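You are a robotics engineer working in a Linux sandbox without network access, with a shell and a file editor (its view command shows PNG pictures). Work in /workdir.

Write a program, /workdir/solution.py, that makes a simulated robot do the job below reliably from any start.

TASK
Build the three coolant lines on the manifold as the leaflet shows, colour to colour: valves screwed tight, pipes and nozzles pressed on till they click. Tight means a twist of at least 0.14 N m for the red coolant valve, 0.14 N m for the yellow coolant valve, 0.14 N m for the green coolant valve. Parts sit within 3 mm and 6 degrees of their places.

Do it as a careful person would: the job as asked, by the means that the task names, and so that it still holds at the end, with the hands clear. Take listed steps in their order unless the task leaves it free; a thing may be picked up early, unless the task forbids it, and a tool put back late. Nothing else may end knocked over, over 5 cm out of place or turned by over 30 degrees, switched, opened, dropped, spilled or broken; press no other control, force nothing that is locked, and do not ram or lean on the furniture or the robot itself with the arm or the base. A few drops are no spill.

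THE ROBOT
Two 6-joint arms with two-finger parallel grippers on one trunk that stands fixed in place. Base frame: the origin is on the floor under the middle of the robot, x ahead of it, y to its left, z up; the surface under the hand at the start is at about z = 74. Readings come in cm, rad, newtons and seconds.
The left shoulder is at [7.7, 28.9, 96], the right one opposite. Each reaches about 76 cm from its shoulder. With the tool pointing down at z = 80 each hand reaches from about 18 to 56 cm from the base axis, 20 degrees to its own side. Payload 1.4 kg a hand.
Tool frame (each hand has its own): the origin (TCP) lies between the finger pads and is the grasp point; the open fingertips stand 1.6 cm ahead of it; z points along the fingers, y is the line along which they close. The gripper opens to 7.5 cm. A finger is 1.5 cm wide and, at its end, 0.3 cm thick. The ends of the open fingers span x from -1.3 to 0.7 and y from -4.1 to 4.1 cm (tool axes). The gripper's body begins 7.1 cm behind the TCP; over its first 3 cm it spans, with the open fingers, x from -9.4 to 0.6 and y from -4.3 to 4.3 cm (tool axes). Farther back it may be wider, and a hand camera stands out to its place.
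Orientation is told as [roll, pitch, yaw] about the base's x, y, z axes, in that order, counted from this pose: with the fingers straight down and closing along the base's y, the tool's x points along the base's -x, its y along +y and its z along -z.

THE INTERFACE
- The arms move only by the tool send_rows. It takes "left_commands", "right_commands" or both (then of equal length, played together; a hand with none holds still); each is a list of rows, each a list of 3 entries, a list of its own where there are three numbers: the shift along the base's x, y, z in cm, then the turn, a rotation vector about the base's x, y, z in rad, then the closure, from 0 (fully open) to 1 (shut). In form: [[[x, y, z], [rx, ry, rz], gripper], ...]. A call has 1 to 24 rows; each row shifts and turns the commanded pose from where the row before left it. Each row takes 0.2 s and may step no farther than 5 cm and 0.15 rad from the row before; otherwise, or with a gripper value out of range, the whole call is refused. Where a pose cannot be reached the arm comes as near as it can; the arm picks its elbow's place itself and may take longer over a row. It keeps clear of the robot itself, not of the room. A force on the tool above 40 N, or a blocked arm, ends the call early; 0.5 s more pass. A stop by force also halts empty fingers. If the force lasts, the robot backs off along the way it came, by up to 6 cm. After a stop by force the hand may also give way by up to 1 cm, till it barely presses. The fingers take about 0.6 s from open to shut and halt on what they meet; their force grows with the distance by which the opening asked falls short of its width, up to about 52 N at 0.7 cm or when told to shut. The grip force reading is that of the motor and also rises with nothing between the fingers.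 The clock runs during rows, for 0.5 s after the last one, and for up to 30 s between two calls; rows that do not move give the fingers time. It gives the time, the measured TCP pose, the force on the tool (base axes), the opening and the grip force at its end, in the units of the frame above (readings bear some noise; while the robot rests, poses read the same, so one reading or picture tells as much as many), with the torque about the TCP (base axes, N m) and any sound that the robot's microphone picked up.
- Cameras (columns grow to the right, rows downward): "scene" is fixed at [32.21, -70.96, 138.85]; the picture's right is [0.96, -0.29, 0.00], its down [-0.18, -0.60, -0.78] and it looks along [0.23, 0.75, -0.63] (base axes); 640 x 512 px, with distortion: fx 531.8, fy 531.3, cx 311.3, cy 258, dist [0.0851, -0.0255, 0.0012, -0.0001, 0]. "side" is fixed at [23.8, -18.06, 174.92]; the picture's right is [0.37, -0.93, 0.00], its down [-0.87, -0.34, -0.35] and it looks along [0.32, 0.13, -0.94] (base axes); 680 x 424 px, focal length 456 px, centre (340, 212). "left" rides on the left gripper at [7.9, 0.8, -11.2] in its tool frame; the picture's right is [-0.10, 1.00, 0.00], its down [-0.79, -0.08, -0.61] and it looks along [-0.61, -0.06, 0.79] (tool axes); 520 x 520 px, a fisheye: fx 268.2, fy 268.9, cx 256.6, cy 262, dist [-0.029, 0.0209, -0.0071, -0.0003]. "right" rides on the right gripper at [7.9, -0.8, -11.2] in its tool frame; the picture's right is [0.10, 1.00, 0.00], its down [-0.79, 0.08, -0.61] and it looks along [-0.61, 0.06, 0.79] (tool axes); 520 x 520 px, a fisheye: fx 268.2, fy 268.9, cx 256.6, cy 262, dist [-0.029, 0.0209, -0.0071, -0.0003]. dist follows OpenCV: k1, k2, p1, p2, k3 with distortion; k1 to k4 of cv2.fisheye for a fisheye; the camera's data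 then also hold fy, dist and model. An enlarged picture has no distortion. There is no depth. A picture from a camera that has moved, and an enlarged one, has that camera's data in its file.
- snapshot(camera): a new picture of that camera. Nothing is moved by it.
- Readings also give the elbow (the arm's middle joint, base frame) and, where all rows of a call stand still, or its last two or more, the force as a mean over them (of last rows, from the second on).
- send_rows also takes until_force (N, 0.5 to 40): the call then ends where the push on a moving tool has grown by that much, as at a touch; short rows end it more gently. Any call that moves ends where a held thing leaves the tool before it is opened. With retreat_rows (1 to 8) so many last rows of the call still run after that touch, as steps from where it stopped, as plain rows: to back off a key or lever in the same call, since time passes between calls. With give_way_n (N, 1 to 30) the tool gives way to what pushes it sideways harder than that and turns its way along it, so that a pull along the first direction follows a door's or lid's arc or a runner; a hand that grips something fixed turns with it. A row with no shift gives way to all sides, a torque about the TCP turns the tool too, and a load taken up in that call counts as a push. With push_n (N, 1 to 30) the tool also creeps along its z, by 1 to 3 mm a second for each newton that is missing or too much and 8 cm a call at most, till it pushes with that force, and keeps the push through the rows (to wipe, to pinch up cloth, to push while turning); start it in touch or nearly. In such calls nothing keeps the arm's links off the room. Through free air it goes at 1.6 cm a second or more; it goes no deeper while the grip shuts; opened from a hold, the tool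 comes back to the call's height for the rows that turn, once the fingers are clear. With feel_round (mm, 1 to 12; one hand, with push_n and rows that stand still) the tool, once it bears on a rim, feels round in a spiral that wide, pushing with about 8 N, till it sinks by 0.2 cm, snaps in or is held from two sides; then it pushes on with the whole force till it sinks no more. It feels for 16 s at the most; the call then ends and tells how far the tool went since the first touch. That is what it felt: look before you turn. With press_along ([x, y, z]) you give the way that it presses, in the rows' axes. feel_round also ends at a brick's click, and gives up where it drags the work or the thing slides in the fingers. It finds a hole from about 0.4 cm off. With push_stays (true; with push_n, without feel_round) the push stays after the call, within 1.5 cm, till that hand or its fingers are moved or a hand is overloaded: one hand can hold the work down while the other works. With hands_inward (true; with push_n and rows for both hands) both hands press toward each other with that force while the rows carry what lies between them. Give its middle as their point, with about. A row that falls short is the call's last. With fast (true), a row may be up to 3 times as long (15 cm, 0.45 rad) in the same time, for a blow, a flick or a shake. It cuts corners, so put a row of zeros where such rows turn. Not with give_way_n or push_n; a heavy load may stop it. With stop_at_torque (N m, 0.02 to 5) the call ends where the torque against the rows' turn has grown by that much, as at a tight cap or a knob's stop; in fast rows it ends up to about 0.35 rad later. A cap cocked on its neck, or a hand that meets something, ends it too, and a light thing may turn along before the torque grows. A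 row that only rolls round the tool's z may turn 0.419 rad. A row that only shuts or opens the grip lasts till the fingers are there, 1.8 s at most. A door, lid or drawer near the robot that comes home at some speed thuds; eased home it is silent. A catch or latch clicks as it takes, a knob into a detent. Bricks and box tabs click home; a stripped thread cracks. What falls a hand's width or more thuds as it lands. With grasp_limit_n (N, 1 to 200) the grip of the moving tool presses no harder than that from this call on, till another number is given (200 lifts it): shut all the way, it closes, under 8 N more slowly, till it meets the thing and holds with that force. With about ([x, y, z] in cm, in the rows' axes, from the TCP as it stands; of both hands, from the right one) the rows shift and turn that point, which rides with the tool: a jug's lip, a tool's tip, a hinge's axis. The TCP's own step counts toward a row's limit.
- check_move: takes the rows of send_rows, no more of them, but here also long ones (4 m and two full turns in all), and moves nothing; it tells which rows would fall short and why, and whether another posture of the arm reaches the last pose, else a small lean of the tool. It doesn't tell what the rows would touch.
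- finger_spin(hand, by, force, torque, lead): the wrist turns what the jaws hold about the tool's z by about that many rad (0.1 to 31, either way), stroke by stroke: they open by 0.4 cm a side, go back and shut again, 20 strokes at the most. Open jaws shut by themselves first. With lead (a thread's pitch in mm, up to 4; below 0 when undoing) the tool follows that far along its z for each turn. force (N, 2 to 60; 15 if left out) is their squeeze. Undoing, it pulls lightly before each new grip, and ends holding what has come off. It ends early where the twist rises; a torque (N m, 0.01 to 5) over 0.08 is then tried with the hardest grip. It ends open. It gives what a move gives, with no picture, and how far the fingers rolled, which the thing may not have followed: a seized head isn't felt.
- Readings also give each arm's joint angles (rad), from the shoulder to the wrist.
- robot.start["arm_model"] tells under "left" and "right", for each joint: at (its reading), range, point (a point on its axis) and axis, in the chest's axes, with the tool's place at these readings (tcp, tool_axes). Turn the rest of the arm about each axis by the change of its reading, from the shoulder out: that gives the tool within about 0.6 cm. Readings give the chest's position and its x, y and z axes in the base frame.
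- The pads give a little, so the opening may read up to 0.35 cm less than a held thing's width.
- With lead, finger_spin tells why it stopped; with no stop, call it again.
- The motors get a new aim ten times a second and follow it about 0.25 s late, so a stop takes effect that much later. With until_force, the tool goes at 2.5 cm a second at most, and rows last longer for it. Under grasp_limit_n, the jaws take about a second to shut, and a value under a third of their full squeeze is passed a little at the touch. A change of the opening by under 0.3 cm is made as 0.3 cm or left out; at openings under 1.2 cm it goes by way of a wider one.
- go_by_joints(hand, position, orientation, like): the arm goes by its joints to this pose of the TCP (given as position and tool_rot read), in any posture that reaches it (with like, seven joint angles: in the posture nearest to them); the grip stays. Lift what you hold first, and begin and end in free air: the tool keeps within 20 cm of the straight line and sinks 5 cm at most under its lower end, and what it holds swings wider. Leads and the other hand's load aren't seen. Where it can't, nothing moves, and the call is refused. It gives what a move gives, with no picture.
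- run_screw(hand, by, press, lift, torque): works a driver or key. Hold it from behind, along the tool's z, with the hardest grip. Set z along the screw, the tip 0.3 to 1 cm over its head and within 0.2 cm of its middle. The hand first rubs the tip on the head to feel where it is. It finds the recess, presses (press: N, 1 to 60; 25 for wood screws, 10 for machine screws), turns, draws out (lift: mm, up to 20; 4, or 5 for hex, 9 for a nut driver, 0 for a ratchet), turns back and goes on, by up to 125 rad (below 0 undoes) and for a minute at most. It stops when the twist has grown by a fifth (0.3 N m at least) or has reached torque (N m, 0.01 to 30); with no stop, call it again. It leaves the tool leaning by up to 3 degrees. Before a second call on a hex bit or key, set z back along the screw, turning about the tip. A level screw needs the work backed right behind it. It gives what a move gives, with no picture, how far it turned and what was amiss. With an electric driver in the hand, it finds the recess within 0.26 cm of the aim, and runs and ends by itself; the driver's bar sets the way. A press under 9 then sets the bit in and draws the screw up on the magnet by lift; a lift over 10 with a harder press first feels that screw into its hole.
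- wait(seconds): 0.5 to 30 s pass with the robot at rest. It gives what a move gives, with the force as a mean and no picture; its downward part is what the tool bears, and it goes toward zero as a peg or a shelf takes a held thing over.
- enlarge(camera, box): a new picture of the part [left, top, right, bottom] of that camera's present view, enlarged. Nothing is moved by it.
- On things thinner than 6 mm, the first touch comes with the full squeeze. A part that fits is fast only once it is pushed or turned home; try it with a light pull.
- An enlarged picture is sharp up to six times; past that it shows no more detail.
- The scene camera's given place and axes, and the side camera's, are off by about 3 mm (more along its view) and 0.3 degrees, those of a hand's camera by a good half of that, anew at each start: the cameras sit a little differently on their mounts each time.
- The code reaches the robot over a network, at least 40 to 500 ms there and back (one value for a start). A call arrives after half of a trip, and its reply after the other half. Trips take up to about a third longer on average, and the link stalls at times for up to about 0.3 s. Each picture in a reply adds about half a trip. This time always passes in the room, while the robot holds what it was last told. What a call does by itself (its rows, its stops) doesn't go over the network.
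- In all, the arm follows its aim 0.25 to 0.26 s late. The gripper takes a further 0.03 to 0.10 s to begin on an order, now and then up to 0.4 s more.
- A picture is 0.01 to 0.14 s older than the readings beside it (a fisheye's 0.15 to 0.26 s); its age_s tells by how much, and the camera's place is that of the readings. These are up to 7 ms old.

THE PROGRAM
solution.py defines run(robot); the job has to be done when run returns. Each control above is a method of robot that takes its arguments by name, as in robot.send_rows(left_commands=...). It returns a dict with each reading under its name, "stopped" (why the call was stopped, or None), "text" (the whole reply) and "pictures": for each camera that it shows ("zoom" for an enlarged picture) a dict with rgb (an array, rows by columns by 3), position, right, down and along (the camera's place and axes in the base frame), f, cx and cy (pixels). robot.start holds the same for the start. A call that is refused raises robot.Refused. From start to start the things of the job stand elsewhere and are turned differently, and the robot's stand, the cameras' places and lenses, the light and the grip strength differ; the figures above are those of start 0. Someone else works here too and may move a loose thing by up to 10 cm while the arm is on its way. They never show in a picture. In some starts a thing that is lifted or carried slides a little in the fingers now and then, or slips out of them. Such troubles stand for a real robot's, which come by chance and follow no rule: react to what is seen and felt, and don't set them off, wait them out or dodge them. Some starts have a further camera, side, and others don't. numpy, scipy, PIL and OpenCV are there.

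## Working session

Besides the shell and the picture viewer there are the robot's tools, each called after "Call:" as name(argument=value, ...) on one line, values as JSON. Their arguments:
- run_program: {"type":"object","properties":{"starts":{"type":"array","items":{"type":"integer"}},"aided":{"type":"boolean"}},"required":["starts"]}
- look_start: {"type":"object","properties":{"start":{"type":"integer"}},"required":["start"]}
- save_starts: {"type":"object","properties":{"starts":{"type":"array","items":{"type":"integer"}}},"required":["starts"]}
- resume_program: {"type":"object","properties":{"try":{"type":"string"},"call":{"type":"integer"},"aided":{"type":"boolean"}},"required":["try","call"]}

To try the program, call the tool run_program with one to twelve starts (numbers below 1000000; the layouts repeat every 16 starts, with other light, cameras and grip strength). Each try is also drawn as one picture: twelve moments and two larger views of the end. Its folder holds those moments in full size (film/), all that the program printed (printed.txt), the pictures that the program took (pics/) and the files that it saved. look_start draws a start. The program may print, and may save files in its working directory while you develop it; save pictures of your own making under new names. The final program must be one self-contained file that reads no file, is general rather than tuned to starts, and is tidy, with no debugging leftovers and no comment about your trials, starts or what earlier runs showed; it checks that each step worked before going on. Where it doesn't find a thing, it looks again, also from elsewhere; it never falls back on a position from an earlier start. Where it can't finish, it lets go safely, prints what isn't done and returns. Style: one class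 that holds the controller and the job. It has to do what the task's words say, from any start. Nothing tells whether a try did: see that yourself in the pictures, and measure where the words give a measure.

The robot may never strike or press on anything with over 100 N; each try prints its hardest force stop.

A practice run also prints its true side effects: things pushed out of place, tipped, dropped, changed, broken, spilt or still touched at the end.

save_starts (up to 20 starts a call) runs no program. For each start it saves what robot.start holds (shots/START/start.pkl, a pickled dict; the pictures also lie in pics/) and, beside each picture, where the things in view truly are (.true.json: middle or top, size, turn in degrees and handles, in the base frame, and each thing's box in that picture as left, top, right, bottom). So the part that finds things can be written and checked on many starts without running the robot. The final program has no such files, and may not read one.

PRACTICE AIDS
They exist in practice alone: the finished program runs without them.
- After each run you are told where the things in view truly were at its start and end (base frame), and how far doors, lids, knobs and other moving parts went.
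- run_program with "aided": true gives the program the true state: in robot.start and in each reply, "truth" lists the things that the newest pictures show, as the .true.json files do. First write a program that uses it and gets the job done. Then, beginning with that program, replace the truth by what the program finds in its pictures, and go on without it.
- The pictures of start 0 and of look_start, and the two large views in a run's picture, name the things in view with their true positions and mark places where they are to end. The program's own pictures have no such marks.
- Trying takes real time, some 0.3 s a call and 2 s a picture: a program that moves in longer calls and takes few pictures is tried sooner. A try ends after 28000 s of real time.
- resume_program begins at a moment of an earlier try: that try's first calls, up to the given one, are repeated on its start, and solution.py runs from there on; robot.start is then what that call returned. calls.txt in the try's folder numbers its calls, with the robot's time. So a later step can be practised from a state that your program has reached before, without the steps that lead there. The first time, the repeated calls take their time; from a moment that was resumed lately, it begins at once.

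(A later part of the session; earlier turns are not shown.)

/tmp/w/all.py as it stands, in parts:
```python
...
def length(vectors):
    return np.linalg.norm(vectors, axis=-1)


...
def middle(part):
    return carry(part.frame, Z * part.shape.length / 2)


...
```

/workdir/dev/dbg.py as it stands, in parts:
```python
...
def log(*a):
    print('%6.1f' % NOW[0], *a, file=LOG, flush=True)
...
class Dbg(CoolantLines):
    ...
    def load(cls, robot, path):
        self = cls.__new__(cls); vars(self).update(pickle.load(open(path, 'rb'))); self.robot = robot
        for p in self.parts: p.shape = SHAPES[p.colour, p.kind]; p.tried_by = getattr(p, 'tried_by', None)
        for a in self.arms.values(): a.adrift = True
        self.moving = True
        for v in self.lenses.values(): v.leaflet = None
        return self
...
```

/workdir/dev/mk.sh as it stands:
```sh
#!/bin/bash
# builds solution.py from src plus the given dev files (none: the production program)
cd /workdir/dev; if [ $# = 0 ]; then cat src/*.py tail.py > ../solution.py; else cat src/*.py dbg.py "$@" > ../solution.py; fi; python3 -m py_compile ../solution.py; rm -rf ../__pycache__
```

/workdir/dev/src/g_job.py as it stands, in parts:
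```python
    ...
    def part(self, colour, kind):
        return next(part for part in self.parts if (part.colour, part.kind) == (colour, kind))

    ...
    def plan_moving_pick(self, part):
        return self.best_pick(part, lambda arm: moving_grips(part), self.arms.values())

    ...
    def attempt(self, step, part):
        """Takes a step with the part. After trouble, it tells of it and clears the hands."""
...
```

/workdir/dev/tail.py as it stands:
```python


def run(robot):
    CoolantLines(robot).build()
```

```bash
cd /workdir/dev; sed -n 1,330p src/g_job.py
```

```text
    # ------------------------------------------------------------ planning

    def part(self, colour, kind):
        return next(part for part in self.parts if (part.colour, part.kind) == (colour, kind))

    def support(self, part):
        """The part that this one is pressed on; None for a valve."""
        return self.part(part.colour, KINDS[KINDS.index(part.kind) - 1]) if part.kind != 'valve' else None

    def due(self, part):
        """Whether what the part goes on is ready for it."""
        return not part.mounted and (part.kind == 'valve' or self.support(part).mounted)

    def seat(self, part):
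        """Where the part's foot belongs."""
        below = self.support(part)
        if below is None:
            return PORTS[part.colour] - THREAD_LENGTH * Z
        if not below.mounted:
            return self.seat(below) + (below.shape.length - SOCKET_DEPTH) * Z
        return carry(below.frame, (below.shape.length - SOCKET_DEPTH) * Z)

    @contextmanager
    def foreseeing(self, part):
        """Counts the parts that come before this one as standing in their places already."""
        turn_of = list(SHAPES).index((part.colour, part.kind))
        self.foreseen = [placed(other, pose(place=self.seat(other)))
                         for other in self.parts[:turn_of] if not other.mounted]
        try:
            yield
        finally:
            self.foreseen = []

    def posture_costs(self, arm, hands, openings, *skipped):
        """For each pose of the hand, a cost that grows as joints near their limits, the arm nears
        things or the leaflet blocks its camera; infinite where it can't be."""
        costs = np.full(len(hands), np.inf)
        near = leeway(solve_joints(arm.root, hands)) > -0.15
        if near.any():
            joints = joints_for(arm, hands[near])
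            free = leeway(joints)
            balls = self.arm_balls(arm, joints, np.broadcast_to(openings, len(hands))[near], hands[near])
            gaps = self.room(arm, balls, *skipped)
            costs[near] = np.where((free > 0.03) & (gaps > 0.15),
                                   5 * np.maximum(0.3 - free, 0) + 6 * np.maximum(0.55 - gaps, 0)
                                   + 0.5 * np.maximum(1.2 - gaps, 0), np.inf)
            sightlines = carry(hands[near], np.linspace(arm.mount[:3, 3], 3 * Z, 8))
            costs[near] += 3 * (leaflet_distance(self.leaflet, sightlines).min(1) < 0)
        return costs

    def mounting_poses(self, arm, part, grip, width):
        """The part's seated poses, turned clockwise all round, and their costs with this grip. A
        pose costs more where there is no room to either side of it, or for the command to push."""
        seats = pose(spin(Z, np.arange(0, -360, -10) * DEG), self.seat(part))
        hands = seats @ grip
        joints = solve_joints(arm.root, hands)
        costs = np.maximum(*(self.posture_costs(arm, shifted(hands, rise * Z), width + 1.5, part) for rise in (0, 3.5)))
        costs += 0.25 * sum(np.minimum(np.roll(costs, steps), 2) for steps in (1, -1, -2))
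        if part.kind != 'valve':
            pushing = joints + lead_for(chain(arm.root, joints), -PUSHES[1] * Z, seats[:, :3, 3])
            balls = carry_balls(chain(arm.base, pushing).tool, hand_balls(width))
            gaps = np.min([gap_to_box(balls, *box) for box in ROBOT_BOXES], 0)
            costs += np.clip(1.5 - gaps, 0, 3) + np.clip(-8 * leeway(pushing), 0, 2)
        return seats, costs + 0.8 * np.abs(joints[:, 5])

    def mounting_costs(self, part):
        """For each arm, the stations and slants of the grips that it can mount the part with, and
        what they cost more than the best. An arm that has just failed at it costs more."""
        costs = {name: {} for name in self.arms}
        stations, slants = map(enumerate, MOUNTING_GRIPS[part.kind])
        for (name, arm), (i, station), (j, slant) in product(self.arms.items(), stations, slants):
            cost = self.mounting_poses(arm, part, grip_across(station, slant * DEG, 0.5, 0.0), 2.8)[1].min()
            if cost < np.inf:
                costs[name][station, slant] = cost + 0.25 * (i + j) + (name == part.tried_by)
        least = min((cost for each in costs.values() for cost in each.values()), default=0)
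        return {name: {key: cost - least for key, cost in each.items()} for name, each in costs.items()}

    def plan_pick(self, arm, part, grips, near=None):
        """The best way for the arm to take the part with one of these grips, if there is any; given
        a pose of the hand, grips near it are preferred."""
        hands, plans = part.frame @ grips.poses, []
        ways = -hands[:, :3, 2] if part.frame[2, 2] > 0.8 else np.tile(Z, (len(hands), 1))
        detours = 0 if near is None else length((hands - near).reshape(-1, 16) * np.tile([1, 1, 1, 0.2], 4))
        for spare, extra in ((1.8, 0), (0.9, 0.8)):
            openings = np.minimum(grips.widths + spare, FULL_OPENING)
            costs = grips.costs + extra + detours + self.posture_costs(arm, hands, openings)
            plans += [Record(arm=arm, hand=hands[i], way=ways[i], opening=openings[i], width=grips.widths[i],
                             doubt=grips.doubts[i], cost=costs[i]) for i in np.argsort(costs)[:40] if costs[i] < np.inf]
        for plan in sorted(plans, key=lambda plan: plan.cost):
            approach = shifted(plan.hand, np.outer((1, 2, 3.5, 5.5), plan.way))
            if (self.posture_costs(arm, approach, plan.opening).max() < np.inf
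                    and self.posture_costs(arm, plan.hand[None], plan.width, part)[0] < np.inf):
                return plan
        return None

    def best_pick(self, part, grips_for, arms):
        """The best plan of any of these arms. It keeps the function that gives an arm's grips."""
        plans = [self.plan_pick(arm, part, grips_for(arm)) for arm in arms]
        plan = min(filter(None, plans), key=lambda plan: plan.cost, default=None)
        if plan:
            plan.grips_for = grips_for
        return plan

    def plan_mounting_pick(self, part):
        with self.foreseeing(part):
            costs = self.mounting_costs(part)
            return self.best_pick(part, lambda arm: mounting_grips(part, costs[arm.name]),
                                  [arm for name, arm in self.arms.items() if costs[name]])

    def plan_moving_pick(self, part):
        return self.best_pick(part, lambda arm: moving_grips(part), self.arms.values())

    def drawing_ways(self, arm, part, stroke):
        """Level directions, and what the part gains in room and nearness if drawn this far in each."""
        ways = circle(1, 0, 24)
        shifts = ways[:, None] * np.linspace(0, stroke, stroke + 1)[:, None]
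        trails = carry_balls(shifted(part.frame, shifts), part_balls(part))
        gaps = self.room(arm, trails, part, floor=False)
        far = np.maximum(length(trails[..., :2].mean(2) - arm.root[:2, 3]), 58)
        return ways, np.where(gaps.min(1) > np.minimum(gaps[:, 0], 0.3) - 0.15,
                              gaps[:, -1] - gaps[:, 0] + 2 * (far[:, 0] - far[:, -1]), 0)

    def plan_drag(self, part):
        return self.best_pick(part, lambda arm: dragging_grips(part, arm, self.random),
                              [arm for arm in self.arms.values() if self.drawing_ways(arm, part, 4)[1].max() > 1])

    def plan_shift(self, part, plan):
        """The most useful shift over the table that the hand can make with the pinched part."""
        shifts, merits = [np.zeros(3)], [-np.inf]
        for stroke in (2, 4, 6, 9):
            for way, gain in zip(*self.drawing_ways(plan.arm, part, stroke)):
                if gain > 0:
                    path = np.vstack([np.linspace(way, stroke * way, stroke) + 0.3 * Z, stroke * way + 5 * Z])
                    costs = self.posture_costs(plan.arm, shifted(plan.hand, path), plan.opening, part)
                    shifts.append(stroke * way)
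                    merits.append(gain - costs[-2] - 0.3 * costs.max())
        return shifts[np.argmax(merits)]

    def plan_rake(self, arm, part):
        """The best way to draw the part with the shut fingers to more room or within reach; it is
        taken to yield square to where they touch it. Fingers that only lie on it stop before their
        tips pass its top, where they would shoot it away."""
        (compass, gains), centre = self.drawing_ways(arm, part, 4), middle(part)
        if gains.max() < 0.5:
            return None
        ways = compass[self.random.choice(np.argsort(-gains)[:7], 60000)]
        lean, aside, roll, behind, beside = self.random.uniform(
            [0, -0.9, -2, 0.5, -3], [1.35, 0.9, 2, 2 + part.shape.length / 2, 3], (len(ways), 5)).T
        tips = centre - ways * behind[:, None] + np.cross(Z, ways) * beside[:, None]
        rotations = leaning(arm, part, aside, lean, roll)
        hands = pose(rotations, tips + 3 * Z - rotations @ FINGERTIP)
        kept = np.flatnonzero(leeway(solve_joints(arm.root, shifted(hands, -1.5 * Z))) > 0)[:3000]
        if not len(kept):
            return None
        hands, ways = hands[kept], ways[kept]
        for _ in range(6):
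            balls = carry_balls(hands, hand_balls(0))
            hands[:, 2, 3] -= np.minimum(gap_to_part(balls, part), np.min(balls[..., 2] - balls[..., 3], 1) - 0.3)
        balls = carry_balls(shifted(hands, 1.5 * ways), hand_balls(0))
        depths = balls[..., 3] - part_distance(part, balls[..., :3].reshape(-1, 3)).reshape(len(balls), -1)
        bites, touch = depths.max(1), balls[np.arange(len(balls)), depths.argmax(1), :3]
        yields = np.argmin([part_distance(part, touch - bites[:, None] * ways + 0.3 * way) for way in compass], 0)
        overhangs = carry(hands, FINGERTIP) - centre
        strokes = np.clip(-1.6 * np.sum(overhangs * ways, 1) + 5 * (overhangs[:, 2] < 0.4), 0.5, 5)
        costs = (self.posture_costs(arm, hands, 0, part) + 1.2 * np.abs(np.cross(touch - centre, ways)[:, 2])
                 - (1 + 0.5 * gains[yields]) * strokes * np.sqrt(np.clip(bites, 0, 0.8)))
        for i in np.argsort(costs)[:60]:
            path = shifted(hands[i], np.array([2 * ways[i], 4 * ways[i], 2 * Z, 5 * Z]))
            if costs[i] < np.inf and bites[i] > 0.15 and self.posture_costs(arm, path, 0, part).max() < np.inf:
                return Record(arm=arm, hand=hands[i], way=ways[i], stroke=strokes[i], cost=costs[i])
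        return None

    def free_places(self, arm, part):
        """Poses in which the part could lie on free table, and what each costs the arm that takes
        it from there to mount it."""
        radius = max(3.5, part.shape.length / 2)
        spots = np.array(list(product(range(-30, 19, 3), range(-45, 46, 3), [radius])))
        spots = spots[np.abs(length(spots[:, :2] - arm.root[:2, 3]) - 40) < 12]
        gaps = self.room(arm, np.c_[spots, spots[:, 2]][:, None], floor=False)
        spots, gaps = spots[gaps > 1.2], gaps[gaps > 1.2]
        headings = lying(part, np.arange(0, 360, 15) * DEG)
        places = centred(part, headings, spots[:, None] * [1, 1, 0] + part.shape.height * Z).reshape(-1, 4, 4)
        costs = np.full(len(places), 12.0)
        for name, each in self.mounting_costs(part).items():
            for (station, slant), cost in each.items():
                joints = solve_joints(self.arms[name].root, places @ grip_across(station, slant * DEG, 0.5, 0.0))
                costs = np.minimum(costs, cost + 12 * np.maximum(0.45 - leeway(joints), 0) + 0.4 * np.abs(joints[:, 5]))
        return places, costs + np.repeat(1.5 * (3 - gaps), len(headings))

    def plan_put_down(self, arm, height, steepening):
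        """Poses of the hand that lay the held part this high over the table, best first. The hand
        is turned by this share of the way from laying the part flat to pointing straight down."""
        part, grip = arm.held, inverse(arm.grip)
        places, costs = self.free_places(arm, part)
        vertices, hands, totals = np.vstack([solid for _, solid in part.shape.solids]), [], []
        for tilt in np.arange(-45, 46, 15) * DEG:
            rolled = places @ pose(spin(Z, tilt - np.arctan2(grip[1, 2], grip[0, 2])))
            way, down = grip[:3, 2], -rolled[0, 2, :3]
            twist = np.r_[0, 0, 0, steepening * angle_between(way, down) * unit(np.cross(way, down))]
            rolled = rolled @ moved(np.eye(4), twist, part.shape.length / 2 * Z)
            lever = rolled[0, 2, 1] * (part.kind == 'valve')
            hands.append(shifted(rolled, (height - carry(rolled[0], vertices)[:, 2].min()) * Z) @ grip)
            totals.append(costs + abs(tilt) + 2 * abs(lever) + 3 * (lever < -0.45))
        hands, totals = np.concatenate(hands), np.concatenate(totals)
        totals += 12 * np.maximum(0.35 - leeway(solve_joints(arm.root, hands)), 0)
        best = np.argsort(totals)[:600]
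        totals = totals[best] + np.maximum(*(self.posture_costs(arm, shifted(hands[best], rise * Z), arm.opening + 1.5)
                                             for rise in (0.25, 5)))
        return hands[best[np.argsort(totals)[:np.sum(totals < np.inf)]]]

    # ------------------------------------------------------------ picking and putting down

    def go_to(self, arm, hand):
        ensure(self.travel(arm, joints_for(arm, hand)), 'the arm found no free way')

    def check_place(self, arm, part):
        """Finds the part anew from close by. Gives how far it lies from where it was expected."""
        point, others, radius = middle(part), self.known_parts(part), part.shape.length / 2 + 3.5
        expected, fixed = part.frame, self.close_views(self.fixed_cameras, point, radius)
        self.measure(arm, [self.picture(arm.name)] + fixed, [part],
                     [freedom([part], spread_of([0.3, 0.3, 0.15], 4 * DEG), point)], 1.0)
        views = self.close_views([arm.name], point, radius) + fixed
        for view in views:
            self.weigh_for(view, part.colour, others)
        trial = max((fitted(views, part, frame, others) for frame in (expected, part.frame)),
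                    key=lambda trial: trial.score)
        part.frame, part.score = None, 0.55
        if trial.score < 0.68 and trial.share < 0.7:
            self.recognise(views, point, [part])
            self.search_upright([arm.name] + self.fixed_cameras, [(part, expected[:3, 3])] * int(expected[2, 2] > 0.9))
        if trial.score > part.score - 0.05 or part.frame is None and trial.share > 0.6:
            part.frame, part.score = trial.frame, trial.score
        ensure(part.frame is not None, 'it is no longer where it was seen')
        return middle(part) - point

    def close_in(self, arm, hand, way, force):
        """Brings the open hand to this pose, from this side, and shuts it."""
        self.settle(arm, shifted(hand, 2.6 * way), 0.15)
        for height in (0.5, 0, 0):
            self.glide(arm, shifted(hand, height * way), 0.7)
        self.set_jaws(arm, 0, force)

    def grasp(self, part, plan, force):
        """Shuts the fingers on the part. The plan is made anew after each look; gives the last."""
        arm, grips_for = plan.arm, plan.grips_for
        self.take_turn(arm)
        self.set_jaws(arm, plan.opening)
        self.go_to(arm, shifted(plan.hand, 5.5 * plan.way))
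        for height in (5.5, 3.0):
            self.glide(arm, shifted(plan.hand, height * plan.way), free=True)
            ensure(length(self.check_place(arm, part)) < 3, 'it has been moved')
            plan = self.plan_pick(arm, part, grips_for(arm), plan.hand)
            ensure(plan, 'it can not be gripped as it lies')
            twist = twist_between(arm.hand, shifted(plan.hand, height * plan.way))
            if length(twist[3:]) > 0.3 or length(twist[:3]) > 2:
                self.go_to(arm, shifted(plan.hand, 5.5 * plan.way))
        self.set_jaws(arm, plan.opening)
        self.close_in(arm, plan.hand, plan.way, force)
        if not 0.4 < arm.opening < plan.width + plan.doubt + 1.1:
            self.set_jaws(arm, plan.opening)
            self.glide(arm, shifted(arm.hand, 5.5 * plan.way))
            ensure(False, 'the fingers missed it')
        return plan

    def pick(self, part, plan):
        """Takes the part and lifts it. Gives the arm."""
        arm, plan = plan.arm, self.grasp(part, plan, FULL_GRIP)
        arm.held, part.holder, arm.grip = part, arm.name, inverse(plan.hand) @ part.frame
        self.glide(arm, shifted(arm.hand, 4 * Z), 1.0)
        self.measure_grip(arm, 1.0)
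        return arm

    def measure_grip(self, arm, doubt, support=None):
        """Measures how the part lies in the fingers, with this much (cm) doubt; if it isn't found
        so, it is sought as far as it may have slid. Tells whether it was seen well enough."""
        part, results = arm.held, [(0.28, False, arm.grip)]
        point = middle(part) if part.kind != 'pipe' else carry(part.frame, 3 * Z)
        for sought in (False, True):
            views = [self.picture(arm.name)] + self.close_views([arm.name] + self.fixed_cameras, point, 7)
            if sought:
                frames, doubt = arm.hand @ SLIDES @ arm.grip, 1
                scores = -0.03 * length((SLIDES - np.eye(4)).reshape(-1, 16))
                for view in views[:1] + [view for view in views if view.camera != arm.name]:
                    view = shrunk(view, min(1, 10 / pixels_per_cm(view, point)))
                    self.weigh_for(view, part.colour, self.known_parts(part))
                    scores += [likeness(view, placed(part, frame))[0] for frame in frames]
                part.frame = frames[scores.argmax()]
            axes = block_diag(arm.hand[:3, :3], arm.hand[:3, :3])
            spread = axes @ spread_of(doubt * np.array([0.35, 0.2, 0.35]), doubt * np.array([4, 8, 4]) * DEG) @ axes.T
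            freedoms = [freedom([part], spread, arm.hand[:3, 3])]
            if support is not None:
                freedoms.append(freedom([support], spread_of(0.02, 0.3 * DEG), support.frame[:3, 3]))
            self.measure(arm, views, [part] + [support] * bool(support), freedoms, 0.3 + 0.4 * doubt)
            results.append((part.share, True, arm.grip))
            if part.share > 0.48:
                break
        _, seen, arm.grip = max(results, key=lambda result: result[0])
        part.frame = arm.hand @ arm.grip
        return seen

    def let_go(self, arm, way):
        """Opens the fingers and draws the hand back this way."""
        part, arm.held, part.holder = arm.held, None, None
        self.set_jaws(arm, arm.opening + 1.6)
        self.glide(arm, shifted(arm.hand, way), 1.0)

    def put_down(self, arm):
        """Lays the held part where it can best be taken for mounting."""
        for height, steepening in ((0.1, 0), (1.2, 0), (0.3, 0.25), (1.2, 0.5), (1.2, 1), (3, 1)):
            hands, costs = self.plan_put_down(arm, height, steepening)[:160:20], []
            for hand in hands:
                plan = self.plan_mounting_pick(placed(arm.held, shifted(hand, (0.1 - height) * Z) @ arm.grip))
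                costs.append(plan.cost if plan else 9)
                if costs[-1] < 2:
                    break
            for hand in hands[np.argsort(costs, kind='stable')]:
                if self.travel(arm, joints_for(arm, shifted(hand, 4 * Z))):
                    part = arm.held
                    self.glide(arm, shifted(hand, 0.7 * Z), 0.7, free=True)
                    self.glide(arm, hand, 0.7)
                    self.let_go(arm, 5 * Z)
                    part.frame = None if steepening else shifted(part.frame, (0.1 - height) * Z)
                    return
        ensure(False, 'no place was found to lay it')

    def drag(self, part, plan):
        """Pinches the part and draws it over the table."""
        plan = self.grasp(part, plan, LIGHT_GRIP)
        arm, shift = plan.arm, self.plan_shift(part, plan)
```

```bash
cd /workdir/dev; sed -n 331,610p src/g_job.py
```

```text
        self.glide(arm, shifted(plan.hand, shift + 0.3 * Z), 0.4)
        self.glide(arm, shifted(plan.hand, shift))
        self.set_jaws(arm, plan.opening)
        self.glide(arm, shifted(plan.hand, shift + 5 * Z), 1.0)
        part.frame = shifted(part.frame, shift)
        self.check_place(arm, part)

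    def rake(self, part):
        """Draws the part a few cm over the table with the shut fingertips."""
        plan = min(filter(None, (self.plan_rake(arm, part) for arm in self.arms.values())),
                   key=lambda plan: plan.cost, default=None)
        ensure(plan, 'no hand can get at it')
        arm = plan.arm
        self.take_turn(arm)
        self.set_jaws(arm, 0)
        self.go_to(arm, shifted(plan.hand, 5 * Z))
        self.glide(arm, shifted(plan.hand, 3 * Z), free=True)
        shift = self.check_place(arm, part)
        if length(shift) < 1:
            start = shifted(plan.hand, shift)
            self.settle(arm, shifted(start, 1.2 * Z), 0.2)
            self.glide(arm, start, 0.4)
            self.follow(arm, shifted(start, np.outer(np.r_[0, 0, 0:plan.stroke:0.3], plan.way)), force=-1.5 * Z)
            self.glide(arm, shifted(start, plan.stroke * plan.way + 5 * Z), 1.0)
            part.frame = shifted(part.frame, 0.6 * plan.stroke * plan.way)
            self.check_place(arm, part)

    # ------------------------------------------------------------ mounting

    def best_seats(self, arm):
        """The held part's best seated pose, and those that it can be turned on through from there."""
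        seats, costs = self.mounting_poses(arm, arm.held, inverse(arm.grip), arm.opening)
        ensure(costs.min() < np.inf, 'it can not be mounted with this grip')
        order = np.roll(np.arange(len(seats)), -costs.argmin())
        return seats[order[:np.argmax(costs[order] > costs.min() + 1.5)]]

    def check_grip(self, arm, seat, doubt):
        """Measures the grip anew and makes sure that the part can still be seated with it."""
        ensure(self.measure_grip(arm, doubt, self.support(arm.held)), 'it is not seen in the fingers')
        joints = joints_for(arm, seat @ inverse(arm.grip))
        ensure(leeway(joints) > 0 and self.room(arm, self.arm_balls(arm, joints), self.support(arm.held)) > -0.15
               and arm.grip[0, 3] / -arm.grip[0, 2] > 0.3, 'it has shifted in the fingers')

    def insert(self, arm, seat, mouth, rest):
        """Lowers the held part toward its seated pose, past the mouth (of the port or over the
        ball) at this height above it and down to where it comes to rest."""
        part = arm.held
        self.go_to(arm, shifted(seat, (mouth + 2.5) * Z) @ inverse(arm.grip))
        self.check_grip(arm, seat, 0.8)
        for _ in range(6):
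            self.settle(arm, shifted(seat, (mouth + 1.0) * Z) @ inverse(arm.grip), 0.25)
            self.check_grip(arm, seat, 0.4)
            for _ in range(4):
                self.glide(arm, shifted(seat, (mouth + 0.5) * Z) @ inverse(arm.grip))
                if length((part.frame - seat)[:2, 3]) < 0.1:
                    break
            self.glide(arm, shifted(seat, rest * Z) @ inverse(arm.grip), 0.3)
            self.glide(arm, shifted(seat, (rest - 0.2) * Z) @ inverse(arm.grip), 0.3)
            if (part.frame - seat)[2, 3] < mouth - 0.25:
                return
        ensure(False, 'it does not go into its place')

    def push(self, arm, force):
        """Pushes the held part down with this force for a moment."""
        lead = lead_for(chain(arm.root, arm.joints), -force * Z, arm.held.frame[:3, 3])
        self.send(arm, arm.aim + np.outer([0.3, 0.55, 0.8, 1, 1, 1, 0.5, 0, 0], lead))

    def press_on(self, arm):
        """Presses the held pipe or nozzle on its ball till it clicks."""
        part, seat, self.clicked = arm.held, self.best_seats(arm)[0], False
        self.insert(arm, seat, SOCKET_DEPTH, 0.25)
        for force in PUSHES:
            if not self.clicked:
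                self.push(arm, force)
            self.glide(arm, seat @ inverse(arm.grip))
            if self.clicked:
                part.frame, part.mounted = seat, True
                return self.leave_upright(arm)
            self.check_grip(arm, seat, 0.6)
        ensure(False, 'it did not click')

    def look_at_lean(self, arm, part, ball):
        """Measures how the pressed part stands on its ball. Tells whether it is upright."""
        support, upright = self.support(part), part.frame
        views = [self.picture(arm.name)] + self.close_views([arm.name] + self.fixed_cameras, middle(part), 8)
        self.measure(arm, views, [part, support],
                     [freedom([part], spread_of(0.03, [5 * DEG, 5 * DEG, 1e-4]), ball),
                      freedom([support], spread_of(0.02, 0.3 * DEG), support.frame[:3, 3])], 0.7)
        if part.share < 0.3:
            part.frame = upright
        return angle_between(part.frame[:3, 2], Z) < min(3 * DEG, 0.35 / part.shape.length)

    def leave_upright(self, arm):
        """Lets go of the pressed part and looks at it. As long as it leans, it is gripped again,
        near the fingertips, and swivelled on its ball."""
        part, grip, opening = arm.held, arm.grip, arm.opening + 1.6
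        depth = grip[2, 3] - grip[0, 3] * grip[2, 2] / grip[0, 2]
        hand, ball = arm.hand @ pose(place=(depth - 0.9) * Z), self.seat(part) + BALL_CENTRE * Z
        self.let_go(arm, -5 * hand[:3, 2])
        for tries in range(5):
            if self.look_at_lean(arm, part, ball):
                return
            ensure(tries < 4, 'it leans on its ball')
            self.close_in(arm, hand, -hand[:3, 2], FULL_GRIP)
            axis, across = part.frame[:3, 2], arm.hand[:3, 1]
            hand = moved(arm.hand, np.r_[0, 0, 0, np.cross(axis - across * (axis @ across), Z)], ball)
            for _ in range(2):
                self.glide(arm, hand, 0.4)
            part.frame = pose(place=self.seat(part))
            self.set_jaws(arm, opening)
            self.glide(arm, shifted(arm.hand, -5 * hand[:3, 2]), 1.0)

    def start_thread(self, arm):
        """Sets the held valve into its port and gives it a first turn."""
        valve, seats = arm.held, self.best_seats(arm)
        self.insert(arm, seats[0], THREAD_LENGTH, THREAD_LEFT)
        self.follow(arm, shifted(seats, THREAD_LEFT * Z) @ inverse(arm.grip), force=-5 * Z)
        self.glide(arm, shifted(seats[-1], THREAD_LEFT * Z) @ inverse(arm.grip))
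        valve.frame = shifted(seats[-1], THREAD_LEFT * Z)
        self.let_go(arm, 5 * Z)
        valve.in_port = True

    def look_at_valve(self, arm, valve):
        """Measures how deep the valve is in its port and where its lever points."""
        views = self.close_views([arm.name] + self.fixed_cameras, middle(valve), 7)
        find_lever(views, valve)
        spread = spread_of([1e-3, 1e-3, 0.15], [1e-4, 1e-4, 5 * DEG])
        self.measure(arm, views, [valve], [freedom([valve], spread, valve.frame[:3, 3])], 0.4)

    def plan_sweep(self, arm, valve):
        """Poses of the hand round the valve's body, along the longest clockwise turn that it can make."""
        seats, sweeps = pose(spin(Z, np.arange(0, -360, -5) * DEG), self.seat(valve)), []
        for lean in (30, 20, 40, 10, 50, 0):
            hands = seats @ grip_across(3.6, lean * DEG, 0.3, 0.0)
            sweeps.append(hands[longest_run(self.posture_costs(arm, hands, SWEEP_OPENING, valve) < 0.8)])
        return max(sweeps, key=len)

    def tighten(self, valve):
        """Screws the valve in, stroke by stroke, till it withstands the full twist."""
        ways = [(self.plan_sweep(arm, valve), arm) for arm in self.arms.values()]
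        sweep, arm = max(ways, key=lambda way: len(way[0]))
        ensure(len(sweep) > 20, 'no hand has room to turn it')
        self.take_turn(arm)
        self.set_jaws(arm, SWEEP_OPENING)
        self.go_to(arm, shifted(sweep[0], 5 * Z))
        self.look_at_valve(arm, valve)
        if valve.share < 0.4:
            valve.frame, valve.in_port = None, False
        ensure(valve.in_port, 'it does not stand in its port')
        proofs = 0
        for _ in range(24):
            hands = shifted(sweep, valve.frame[:3, 3] - self.seat(valve))
            proofs = proofs + 1 if self.stroke(arm, valve, hands) else 0
            now = np.argmax(hands[:, :3, 1] @ arm.hand[:3, 1])
            self.follow(arm, hands[np.linspace(now, 0, now // 2 + 2).astype(int)], free=True)
            self.look_at_valve(arm, valve)
            if proofs and valve.frame[2, 3] - self.seat(valve)[2] < 0.12 * proofs:
                valve.mounted = True
                return self.glide(arm, shifted(arm.hand, 5 * Z))
            ensure(proofs < 2, 'it is stuck above its seat')
        ensure(False, 'it does not get tight')

    def stroke(self, arm, valve, hands):
        """Grips the valve clear of its lever, turns it through the rest of these poses of the hand
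        and lets go. Tells whether it is tight."""
        lever_sides = np.abs(hands[:-5, :3, 1] @ valve.frame[:3, 1])
        first = np.argmax(lever_sides <= max(np.sin(25 * DEG), lever_sides.min()))
        self.follow(arm, hands[np.linspace(0, first, first // 2 + 2).astype(int)])
        self.settle(arm, hands[first], 0.2)
        self.set_jaws(arm, 0)
        ensure(1.2 < arm.opening < 3.6, 'the fingers missed it')
        held = inverse(arm.hand) @ valve.frame
        stopped = not self.follow(arm, hands[first + 1:], stop_at_torque=TWIST)
        valve.frame = valve.frame @ pose(spin(Z, twist_between(valve.frame, arm.hand @ held)[5]))
        tight = stopped and self.withstands_twist(arm, valve)
        self.set_jaws(arm, SWEEP_OPENING)
        return tight

    def withstands_twist(self, arm, valve):
        """Twists the gripped valve on a little at a time. Tells whether it took the full twist."""
        start, axis, twist = arm.hand, valve.frame[:3, 3], 0
        for angle in np.arange(3, 16, 3) * DEG:
            self.follow(arm, [moved(start, np.r_[0, 0, 0, -angle * Z], axis)])
            self.send(arm, [arm.aim] * 3)
            twist = arm.load[5] + np.cross(arm.hand[:3, 3] - axis, arm.load[:3])[2] / 100
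            if twist > TWIST:
                break
        self.send(arm, [arm.motors])
        return twist > TWIST

    # ------------------------------------------------------------ the whole job

    def remoteness(self, part):
        if part.frame is None:
            return np.inf
        return min(length(middle(part) - arm.root[:3, 3]) for arm in self.arms.values())

    def relocate(self, part):
        """Lays the part in a handier place; where it can't be gripped, a neighbour is cleared away
        or it is dragged or raked free. After misses, the ways are taken in turn."""
        part.moves += 1
        plan = self.plan_moving_pick(part)
        if plan and plan.cost < (9, 4, np.inf)[part.misses % 3]:
            return self.put_down(self.pick(part, plan))
        for other in self.known_parts(part):
            if not (other.mounted or other.in_port) and gap_to_part(part_balls_at(part), other) < 2:
                plan = self.plan_moving_pick(other)
                if plan:
                    return self.put_down(self.pick(other, plan))
        plan = part.moves % 3 and self.plan_drag(part)
        return self.drag(part, plan) if plan else self.rake(part)

    def handy_pick(self, part):
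        """Finds the part and moves it till it can be taken for mounting. Gives the plan for that."""
        for _ in range(7):
            self.search_table()
            ensure(part.frame is not None or self.survey([part]), 'it was not found')
            plan = None if part.in_port else self.plan_mounting_pick(part)
            if part.in_port or plan and plan.cost < 2.6 + part.moves - part.misses % 2:
                part.handy = True
                return plan
            self.relocate(part)
        ensure(False, 'it could not be laid handily')

    def mount(self, part):
        plan = None if part.in_port else self.handy_pick(part)
        if plan:
            arm = self.pick(part, plan)
            part.tried_by = arm.name
            (self.start_thread if part.kind == 'valve' else self.press_on)(arm)
        if part.in_port:
            self.tighten(part)

    def clear_hands(self):
        """Lays down what a hand still holds, lets go of what is fast and parks both arms."""
        for arm in self.arms.values():
            for _ in range(3):
                with suppress(RuntimeError):
                    if arm.held:
                        self.glide(arm, shifted(arm.hand, 3 * Z))
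                        self.put_down(arm)
            if arm.closure == 1 and arm.opening > 0.5 and not arm.held:
                self.set_jaws(arm, SWEEP_OPENING)
        for arm in self.arms.values():
            self.park(arm)

    def attempt(self, step, part):
        """Takes a step with the part. After trouble, it tells of it and clears the hands."""
        try:
            step(part)
        except Exception as trouble:
            print(f'The {part.colour} {part.kind}: {trouble}.')
            part.misses += 1
            self.clear_hands()

    def build(self):
        try:
            self.prepare()
            for part in sorted(self.parts, key=self.remoteness) * 3:
                if not part.handy:
                    self.attempt(self.handy_pick, part)
            for kind in KINDS:
                for part in self.parts * 6:
                    if part.kind == kind and self.due(part):
                        self.attempt(self.mount, part)
            self.clear_hands()
        except Exception as trouble:
            print(f'Stopped: {trouble}.')
        for part in self.parts:
            if not part.mounted:
                print(f'Not done: the {part.colour} {part.kind} is not mounted.')
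```

```bash
cd /workdir/dev; cat x34.py; echo ------; cat dbg.py; echo -----; cat x20.py; echo ----; cat t30.py; grep -n "SAVED\|RAKE\|DRAG" ../runs/055_start220/log.txt | head -60
```

```text
class V(Dbg):
    def set_jaws(self, arm, opening, *a):
        super().set_jaws(arm, opening, *a)
        if opening == 0 and a:
            for c in [arm.name] + self.fixed_cameras:
                v = self.picture(c, arm.hand[:3, 3], 8)
                if v: shot(v, self, 'shut')
@guarded
def run(robot):
    job = V.load(robot, '/workdir/runs/043_start179/state_09.pkl')
    p = job.part('green', 'valve')
    job.check = None
    job.recognise(job.close_views(job.fixed_cameras, middle(p), 10), middle(p), [p])
    for _ in range(3):
        if not p.handy: job.attempt(job.handy_pick, p)
------
import pickle, time, traceback, os
np.set_printoptions(precision=2, suppress=True, linewidth=200)
LOG = open('log.txt', 'w')
NOW = [0]
MAX_TROUBLES = [99]
def log(*a):
    print('%6.1f' % NOW[0], *a, file=LOG, flush=True)
SHOT = [0]
def shot(view, job, tag, bodies=None):
    im = np.ascontiguousarray(np.uint8(view.image[:, :, ::-1]))
    edge = cv2.dilate(view.hidden, np.ones((3, 3))) > view.hidden
    im[edge] = (255, 0, 255)
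    parts = job.known_parts()
    for P, _, _ in outlines_in(view, [FIXED] + parts, parts):
        if len(P):
            for u in project(view, P): cv2.circle(im, tuple(int(x) for x in np.rint(u)), 0, (255, 255, 0), -1)
    SHOT[0] += 1
    cv2.imwrite('v%04d_%03d_%s_%s.jpg' % (NOW[0], SHOT[0], view.camera, tag), im, [1, 88])
def tw(t): return np.r_[t[:3], t[3:] / DEG]
def pp(part):
    if part.frame is None: return '%s %s ?' % (part.colour, part.kind)
    u = part.frame[:3, 2]
    return '%s %s %s head %.0f slope %.0f sc %.2f' % (part.colour, part.kind, middle(part), np.arctan2(u[1], u[0]) / DEG, np.arcsin(np.clip(u[2], -1, 1)) / DEG, part.score)
class Spy:
    def __init__(s, robot): s.r = robot; s.start = robot.start; s.Refused = robot.Refused; s.n = 0
    def __getattr__(s, k):
        f = getattr(s.r, k)
        def g(**kw):
            r = f(**kw); s.n += 1
            NOW[0] = r.get('time_s', NOW[0])
            extra = [l for l in r['text'].split('\n') if l and not l.startswith(('left_', 'right_', 'time_s', 'chest', 'right joints', 'left joints', 'stops so far'))]
            if k not in ('snapshot', 'enlarge') and (r.get('stopped') or extra): log('  call', s.n, k, 'STOP' if r.get('stopped') else '', r.get('stopped') or '', extra)
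            return r
        return g
class Dbg(CoolantLines):
    def measure(self, arm, views, *a, **k):
        before = arm.hand; r = super().measure(arm, views, *a, **k)
        log('measure', arm.name, [v.camera for v in views], r[0], 'fix', FIXED.found, round(FIXED.share, 2), 'own %.2f' % views[0].share, 'hand', tw(twist_between(before, r[1])), [(b.colour, b.kind, b.found, round(b.share, 2)) for b in (a[0] if a else k.get('bodies', ()))])
        for v in views: shot(v, self, 'm')
        return r
    def recognise(self, views, point, wanted):
        colour = wanted[0].colour; t = time.process_time(); old = [p.frame for p in self.parts]; r = super().recognise(views, point, wanted)
        log('recognise', [v.camera for v in views], colour, [p.kind for p in wanted], point, [pp(p) for p, o in zip(self.parts, old) if p.frame is not o], '%.1fs' % (time.process_time() - t))
        for view in views: shot(view, self, colour)
        return r
    def search_upright(self, *a):
        old = [p.frame for p in self.parts]; super().search_upright(*a)
        new = [pp(p) for p, o in zip(self.parts, old) if p.frame is not o]
        if new: log('upright', new)
    def pick(self, part, plan):
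        log('PICK', pp(part), pl(plan, part)); r = super().pick(part, plan); log('picked', r.opening); return r
    def plan_pick(self, arm, part, grips, near=None):
        r = super().plan_pick(arm, part, grips, near)
        if near is not None: log('replan', pl(r, part))
        return r
    def put_down(self, arm):
        part = arm.held; super().put_down(arm); log('PUT', pp(part))
    def drag(self, part, plan):
        log('DRAG', pp(part), pl(plan, part)); super().drag(part, plan); log('dragged', pp(part))
    def rake(self, part):
        log('RAKE', pp(part)); super().rake(part); log('raked', pp(part))
    def plan_rake(self, a, p):
        q = super().plan_rake(a, p)
        if q: log('rake plan', a.name, 'cost %.1f stroke %.2f' % (q.cost, q.stroke), 'way', q.way[:2], 'tip', carry(q.hand, FINGERTIP) - middle(p) * [1, 1, 0], 'lean %.0f' % (np.arccos(-q.hand[2, 2]) / DEG), np.rint(joints_for(a, q.hand) / DEG))
        return q
    def insert(self, arm, seat, *a):
        part = arm.held; log('INSERT', part.colour, part.kind, arm.name, 'lever %.0f' % (np.arctan2(seat[1, 1], seat[0, 1]) / DEG), np.rint(joints_for(arm, seat @ inverse(arm.grip)) / DEG))
        self.seat_now = seat; super().insert(arm, seat, *a); log('inserted', (part.frame - seat)[:3, 3], arm.load)
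    def glide(self, arm, goal, step=1.5, **k):
        r = super().glide(arm, goal, step, **k)
        if step == 0.3 and arm.held: log('down', (arm.held.frame - self.seat_now)[:3, 3], arm.load[:3])
        return r
    def push(self, arm, force):
        super().push(arm, force); log('push', force, self.clicked, arm.held.frame[:3, 3] - self.seat(arm.held))
    def look_at_valve(self, arm, valve):
        before = valve.frame; super().look_at_valve(arm, valve)
        log('valve', valve.colour, 'up %.2f' % (valve.frame[2, 3] - self.seat(valve)[2]), 'lever %.0f' % (np.arctan2(valve.frame[1, 1], valve.frame[0, 1]) / DEG), 'off %.0f' % (twist_between(before, valve.frame)[5] / DEG), 'share %.2f' % valve.share)
    def look_at_lean(self, arm, part, ball):
        r = super().look_at_lean(arm, part, ball); log('LEAN', part.colour, part.kind, r, part.frame[:2, 2] / DEG, 'share %.2f' % part.share, 'support', self.support(part).frame[:2, 2] / DEG); return r
    def withstands_twist(self, arm, valve):
        r = super().withstands_twist(arm, valve); log('twist', r, arm.opening); return r
    def attempt(self, step, part):
        self.steps = getattr(self, 'steps', 0) + 1
        if step.__name__ == 'mount' or not hasattr(self, 'saved_at') or self.robot.n > self.saved_at + 12: self.save('%02d' % self.steps); self.saved_at = self.robot.n
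        log('STEP', self.steps, step.__name__, pp(part), 'cpu %.0f' % time.process_time())
        def logged(part):
            try: step(part)
            except Exception as e:
                log('TROUBLE', part.colour, part.kind, repr(e) if isinstance(e, RuntimeError) else traceback.format_exc()); raise
        super().attempt(logged, part)
        if sum(p.misses for p in self.parts) >= MAX_TROUBLES[0]: raise RuntimeError('too many troubles')
    def check_place(self, arm, part):
        r = super().check_place(arm, part); log('check_place', r, pp(part)); return r
    def settle(self, arm, goal, *a, **k):
        n = self.robot.n
        try: super().settle(arm, goal, *a, **k)
        finally: log('settle', self.robot.n - n, tw(twist_between(arm.hand, goal)))
    def set_jaws(self, arm, opening, *a):
        super().set_jaws(arm, opening, *a)
        if opening == 0: log('shut', arm.opening)
    def measure_grip(self, arm, *a, **k):
        r = super().measure_grip(arm, *a, **k); g = arm.grip
        log('grip', r, 'open', arm.opening, 'foot', g[:3, 3], 'slant %.1f skew %.1f' % (np.arctan2(-g[0, 2], -g[2, 2]) / DEG, np.arcsin(g[1, 2]) / DEG), 'foot at', arm.held.frame[:3, 3], 'tilt', arm.held.frame[:2, 2] / DEG); return r
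    def route(self, arm, goal):
        t = time.process_time(); r = super().route(arm, goal)
        if r is None or time.process_time() - t > 1: log('route', arm.name, r is not None and len(r), '%.1fs' % (time.process_time() - t), self.arm_room(arm, np.array([arm.joints, goal])))
        return r
    def save(self, tag):
        d = {k: v for k, v in vars(self).items() if k != 'robot'}
        d['lenses'] = {k: Record(**{**vars(v), 'image': None}) for k, v in self.lenses.items()}
        d['parts'] = self.parts; shapes = [p.shape for p in self.parts]
        for p in self.parts: p.shape = None
        pickle.dump(d, open('state_%s.pkl' % tag, 'wb')); log('SAVED', tag, 'at call', self.robot.n)
        for p, s in zip(self.parts, shapes): p.shape = s
    @classmethod
    def load(cls, robot, path):
        self = cls.__new__(cls); vars(self).update(pickle.load(open(path, 'rb'))); self.robot = robot
        for p in self.parts: p.shape = SHAPES[p.colour, p.kind]; p.tried_by = getattr(p, 'tried_by', None)
        for a in self.arms.values(): a.adrift = True
        self.moving = True
        for v in self.lenses.values(): v.leaflet = None
        return self
def guarded(f):
    def run(robot):
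        try: f(Spy(robot))
        except Exception: log(traceback.format_exc()); print(traceback.format_exc()[-150:])
    return run
def pl(plan, part):
    if not plan: return None
    g = inverse(plan.hand) @ part.frame
    return '%s cost %.1f open %.1f w %.1f foot %s slant %.0f lean %.0f q %s' % (plan.arm.name, plan.cost, plan.opening, plan.width, g[:3, 3], np.arctan2(-g[0, 2], -g[2, 2]) / DEG, np.arccos(-plan.hand[2, 2]) / DEG, np.rint(joints_for(plan.arm, plan.hand) / DEG))
-----
@guarded
def run(robot):
    MAX_TROUBLES[0] = 22
    job = Dbg(robot); job.build(); log('END cpu', time.process_time())
----
exec(open('/workdir/dev/lib.py').read())
job = state('055_start220', '12'); arm = job.arms['left']; p = job.part('yellow', 'valve')
S = arm.root[:3, 3]; u = unit((middle(p) - S) * [1, 1, 0]); b = np.arctan2(u[1], u[0]); print(u)
for key in (('yellow', 'valve'), ('green', 'nozzle')):
  p = job.part(*key); old = p.frame
  for head in (180, 135, 90, 45, 0):
    for d in (72, 73.5):
        p.frame = centred(p, lying(p, b + head * DEG, 0, 0), S * [1, 1, 0] + d * u + (p.shape.height + 0.05) * Z)
        print(key[1], head, d, end=''); t = time.time(); q = job.plan_rake(arm, p)
        if not q: print(' none')
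  p.frame = None
print(time.time() - t)
15:  99.8 SAVED 01 at call 75
31: 140.8 SAVED 02 at call 118
47: 196.4 SAVED 04 at call 167
64: 241.4 SAVED 07 at call 215
79: 286.9 SAVED 08 at call 259
94: 344.9 SAVED 09 at call 310
96: 344.9 RAKE yellow valve [26.16 21.01  1.43] head -10 slope 1 sc 0.89
105: 367.7 RAKE yellow valve [26.1  23.43  1.45] head -40 slope 1 sc 0.87
114: 390.5 RAKE yellow valve [26.78 24.72  1.64] head -57 slope -2 sc 0.91
123: 413.5 RAKE yellow valve [26.91 26.05  1.54] head -62 slope -2 sc 0.91
134: 451.6 RAKE yellow valve [26.6  30.06  1.59] head -113 slope -1 sc 0.83
144: 487.6 RAKE yellow valve [26.63 30.67  1.45] head -116 slope 0 sc 0.90
154: 514.7 RAKE yellow valve [27.35 30.73  1.45] head -136 slope -4 sc 0.90
165: 560.6 SAVED 10 at call 474
167: 561.6 DRAG yellow valve [26.95 32.61  1.44] head -156 slope -0 sc 0.89 left cost 5.7 open 4.1 w 2.3 foot [-2.86  0.52  4.81] slant -40 lean 55 q [ -4.  82.  36.  10.  -4. -30.]
177: 597.4 SAVED 11 at call 509
180: 598.5 RAKE yellow valve [28.59 31.05  1.44] head 143 slope 0 sc 0.85
190: 623.5 RAKE yellow valve [28.73 31.12  1.43] head 152 slope -0 sc 0.85
200: 652.2 RAKE yellow valve [28.38 29.17  1.47] head -169 slope 0 sc 0.88
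209: 686.6 RAKE yellow valve [28.   31.2   1.56] head 160 slope -4 sc 0.89
219: 711.8 RAKE yellow valve [27.89 29.23  1.41] head -174 slope 0 sc 0.90
229: 741.2 RAKE yellow valve [27.84 28.6   1.44] head -161 slope -0 sc 0.86
239: 770.3 RAKE yellow valve [27.94 28.74  1.43] head -175 slope -0 sc 0.86
250: 817.2 SAVED 12 at call 682
317:1094.9 SAVED 13 at call 887
377:1363.4 SAVED 14 at call 1074
379:1364.4 RAKE yellow valve [27.88 28.86  1.42] head -172 slope -1 sc 0.79
389:1396.5 DRAG yellow valve [27.76 29.15  1.41] head 172 slope -0 sc 0.86 left cost 8.8 open 4.2 w 2.4 foot [-2.03 -1.5   5.19] slant -29 lean 57 q [ -8.  86.  28.  12.  -9. -29.]
397:1423.5 SAVED 15 at call 1122
399:1424.5 RAKE yellow valve [27.81 29.24  1.5 ] head 172 slope -0 sc 0.78
409:1447.5 RAKE yellow valve [27.26 27.43  1.47] head -161 slope -0 sc 0.85
419:1478.1 DRAG yellow valve [24.36 31.29  1.29] head -162 slope -1 sc 0.80 left cost 3.2 open 4.2 w 2.4 foot [-1.71  0.09  3.33] slant -38 lean 53 q [ -7.  83.  32.  15. -12. -24.]
431:1516.3 RAKE yellow valve [23.87 37.21  1.53] head -169 slope 0 sc 0.83
440:1539.2 DRAG yellow valve [22.63 34.74  1.61] head -169 slope -1 sc 0.85 left cost 2.0 open 4.2 w 2.4 foot [-3.1  -0.18  3.68] slant -45 lean 45 q [ -5.  79.  37.  23. -11. -18.]
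518:1864.7 SAVED 16 at call 1466
545:1917.3 SAVED 17 at call 1528
572:1969.0 SAVED 18 at call 1592
599:2018.6 SAVED 19 at call 1653
626:2075.4 SAVED 20 at call 1719
654:2135.5 SAVED 21 at call 1787
```

```bash
cd /workdir/dev; cat > x39.py <<'EOF'
RUN, TAG, KEY = '055_start220', '09', ('yellow', 'valve')
class V(Dbg):
    def relocate(self, part):
        log('REMOTE %.1f' % min(length((middle(part) - a.root[:3, 3])[:2]) for a in self.arms.values()), part.moves)
        plan = self.plan_moving_pick(part)
        if plan and plan.cost < 9: log('PICKABLE'); print('pickable after', part.moves - self.m0); raise SystemExit
        super().relocate(part)
@guarded
def run(robot):
    job = V.load(robot, '/workdir/runs/%s/state_%s.pkl' % (RUN, TAG))
    p = job.part(*KEY); job.m0 = p.moves
    try:
        for _ in range(2):
            if not p.handy: job.attempt(job.handy_pick, p)
        print('handy', p.handy, p.moves - job.m0)
    except SystemExit: pass
EOF
./mk.sh x39.py; python3 t30.py 2>&1 | tail -30; cat log.txt 2>/dev/null | tail -22
```

```text
[ 0.99 -0.12 -0.  ]
valve 180 72   0.0 rake plan left cost -11.0 stroke 4.58 way [-0.87  0.5 ] tip [ 2.82 -0.84  2.55] lean 64 [-8. 90. 33. -3. 13. 87.]
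valve 180 73.5   0.0 rake plan left cost -11.8 stroke 5.00 way [-0.71 -0.71] tip [-0.87  1.83  1.55] lean 53 [-5. 84. 37. 10. 15. 99.]
valve 135 72   0.0 rake plan left cost -16.0 stroke 5.00 way [-1.  0.] tip [0.54 2.16 1.55] lean 54 [   0.   88.   33.    9.    7. -101.]
valve 135 73.5   0.0 rake plan left cost -15.3 stroke 5.00 way [-0.71 -0.71] tip [0.8  3.08 1.16] lean 60 [ -4.  90.  32.   3. -11. -97.]
valve 90 72   0.0 rake plan left cost -16.1 stroke 5.00 way [-0.71 -0.71] tip [2.83 2.16 1.47] lean 64 [-4. 92. 27.  1. 16. 70.]
valve 90 73.5   0.0 rake plan left cost -13.2 stroke 5.00 way [-0.71 -0.71] tip [1.62 3.33 1.7 ] lean 63 [  -5.   91.   31.   -1.  -16. -105.]
valve 45 72   0.0 rake plan left cost -17.2 stroke 5.00 way [-0.71 -0.71] tip [2.77 2.77 1.13] lean 69 [ -3.  90.  37. -13.  -9. -78.]
valve 45 73.5   0.0 rake plan left cost -13.7 stroke 4.90 way [-0.71 -0.71] tip [2.12 2.22 2.19] lean 75 [ -5.  93.  36. -20. -15. -84.]
valve 0 72   0.0 rake plan left cost -16.0 stroke 4.52 way [-0.97 -0.26] tip [2.64 1.06 1.95] lean 70 [ -1.  94.  31. -12.   7. -94.]
valve 0 73.5   0.0 rake plan left cost -11.0 stroke 5.00 way [-0.97 -0.26] tip [1.67 1.94 1.55] lean 68 [-7. 93. 28. -6.  7. 62.]
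nozzle 180 72   0.0 rake plan left cost -15.8 stroke 5.00 way [-0.71 -0.71] tip [0.98 1.79 1.76] lean 52 [  -5.   85.   37.   10.  -11. -113.]
nozzle 180 73.5   0.0 rake plan left cost -15.1 stroke 5.00 way [-0.71 -0.71] tip [0.67 2.24 1.45] lean 61 [ -4.  89.  34.  -0.  -9. -87.]
nozzle 135 72   0.0 rake plan left cost -18.4 stroke 5.00 way [-0.71 -0.71] tip [2.37 2.56 2.04] lean 71 [ -0.  90.  40. -18.   4. -95.]
nozzle 135 73.5   0.0 rake plan left cost -14.6 stroke 5.00 way [-0.87 -0.5 ] tip [1.07 2.9  1.72] lean 69 [ -2.  89.  40. -15.  -2. -87.]
nozzle 90 72   0.0 rake plan left cost -14.8 stroke 5.00 way [-0.87  0.5 ] tip [ 2.64 -2.34  2.02] lean 61 [-10.  92.  31.  -1.   6. 103.]
nozzle 90 73.5   0.0 rake plan left cost -12.3 stroke 4.68 way [-0.97 -0.26] tip [2.37 2.43 2.67] lean 70 [-7. 94. 26. -8.  6. 69.]
nozzle 45 72   0.0 rake plan left cost -18.5 stroke 5.00 way [-0.71  0.71] tip [ 2.29 -1.91  1.74] lean 66 [ -8.  90.  34.  -5. -14. -79.]
nozzle 45 73.5   0.0 rake plan left cost -16.3 stroke 5.00 way [-0.71 -0.71] tip [2.04 2.68 2.55] lean 64 [ -3.  92.  29.  -1.  20. 103.]
nozzle 0 72   0.0 rake plan left cost -14.3 stroke 5.00 way [-0.97 -0.26] tip [3.13 0.73 2.89] lean 67 [-3. 91. 30. -2. 25. 85.]
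nozzle 0 73.5   0.0 rake plan left cost -13.8 stroke 5.00 way [-0.71 -0.71] tip [0.82 1.7  1.63] lean 66 [-2. 90. 32. -3. 28. 79.]
0.5015432834625244
```

Call:
resume_program(try="055_start220", call=310)

```text
start 220: the program ran to its end; ended at 384 s after 40 calls; force stops 0; side effects: none; picture: runs/056_start220/film.png
truly, at the start (base frame, cm): red coolant valve middle [47.3, 15.4, 75.5], turned -23.0 degrees; short jointed pipe middle [38.2, -35.5, 75.2], turned 160.0 degrees; red needle nozzle middle [58.9, 36.0, 74.9], turned -19.0 degrees; yellow coolant valve middle [76.2, 13.9, 75.2], turned 80.0 degrees; long jointed pipe middle [52.5, -27.4, 81.1], turned -90.0 degrees; yellow wide nozzle middle [40.0, 29.0, 75.1], turned 119.0 degrees; green coolant valve middle [62.4, 2.2, 75.2], turned 132.0 degrees; medium jointed pipe middle [52.5, -34.0, 80.1], turned -90.0 degrees; green shower nozzle middle [59.1, -15.4, 75.4], turned 14.0 degrees
truly, at the end (base frame, cm): red coolant valve middle [35.4, -10.0, 75.5], turned -47.0 degrees; short jointed pipe middle [28.2, 9.2, 75.2], turned -134.0 degrees; red needle nozzle middle [40.6, 36.6, 74.9], turned -107.0 degrees; yellow coolant valve middle [76.3, 22.8, 75.2], turned 81.0 degrees; long jointed pipe middle [52.5, -27.4, 81.1], turned -90.0 degrees; yellow wide nozzle middle [40.0, 29.0, 75.1], turned 119.0 degrees; green coolant valve middle [37.0, 22.9, 75.2], turned 163.0 degrees; medium jointed pipe middle [52.5, -34.0, 80.1], turned -90.0 degrees; green shower nozzle middle [37.8, 6.8, 75.4], turned -147.0 degrees; leaflet middle [80.3, -15.1, 87.3], turned -87.0 degrees
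pickable after 1
```

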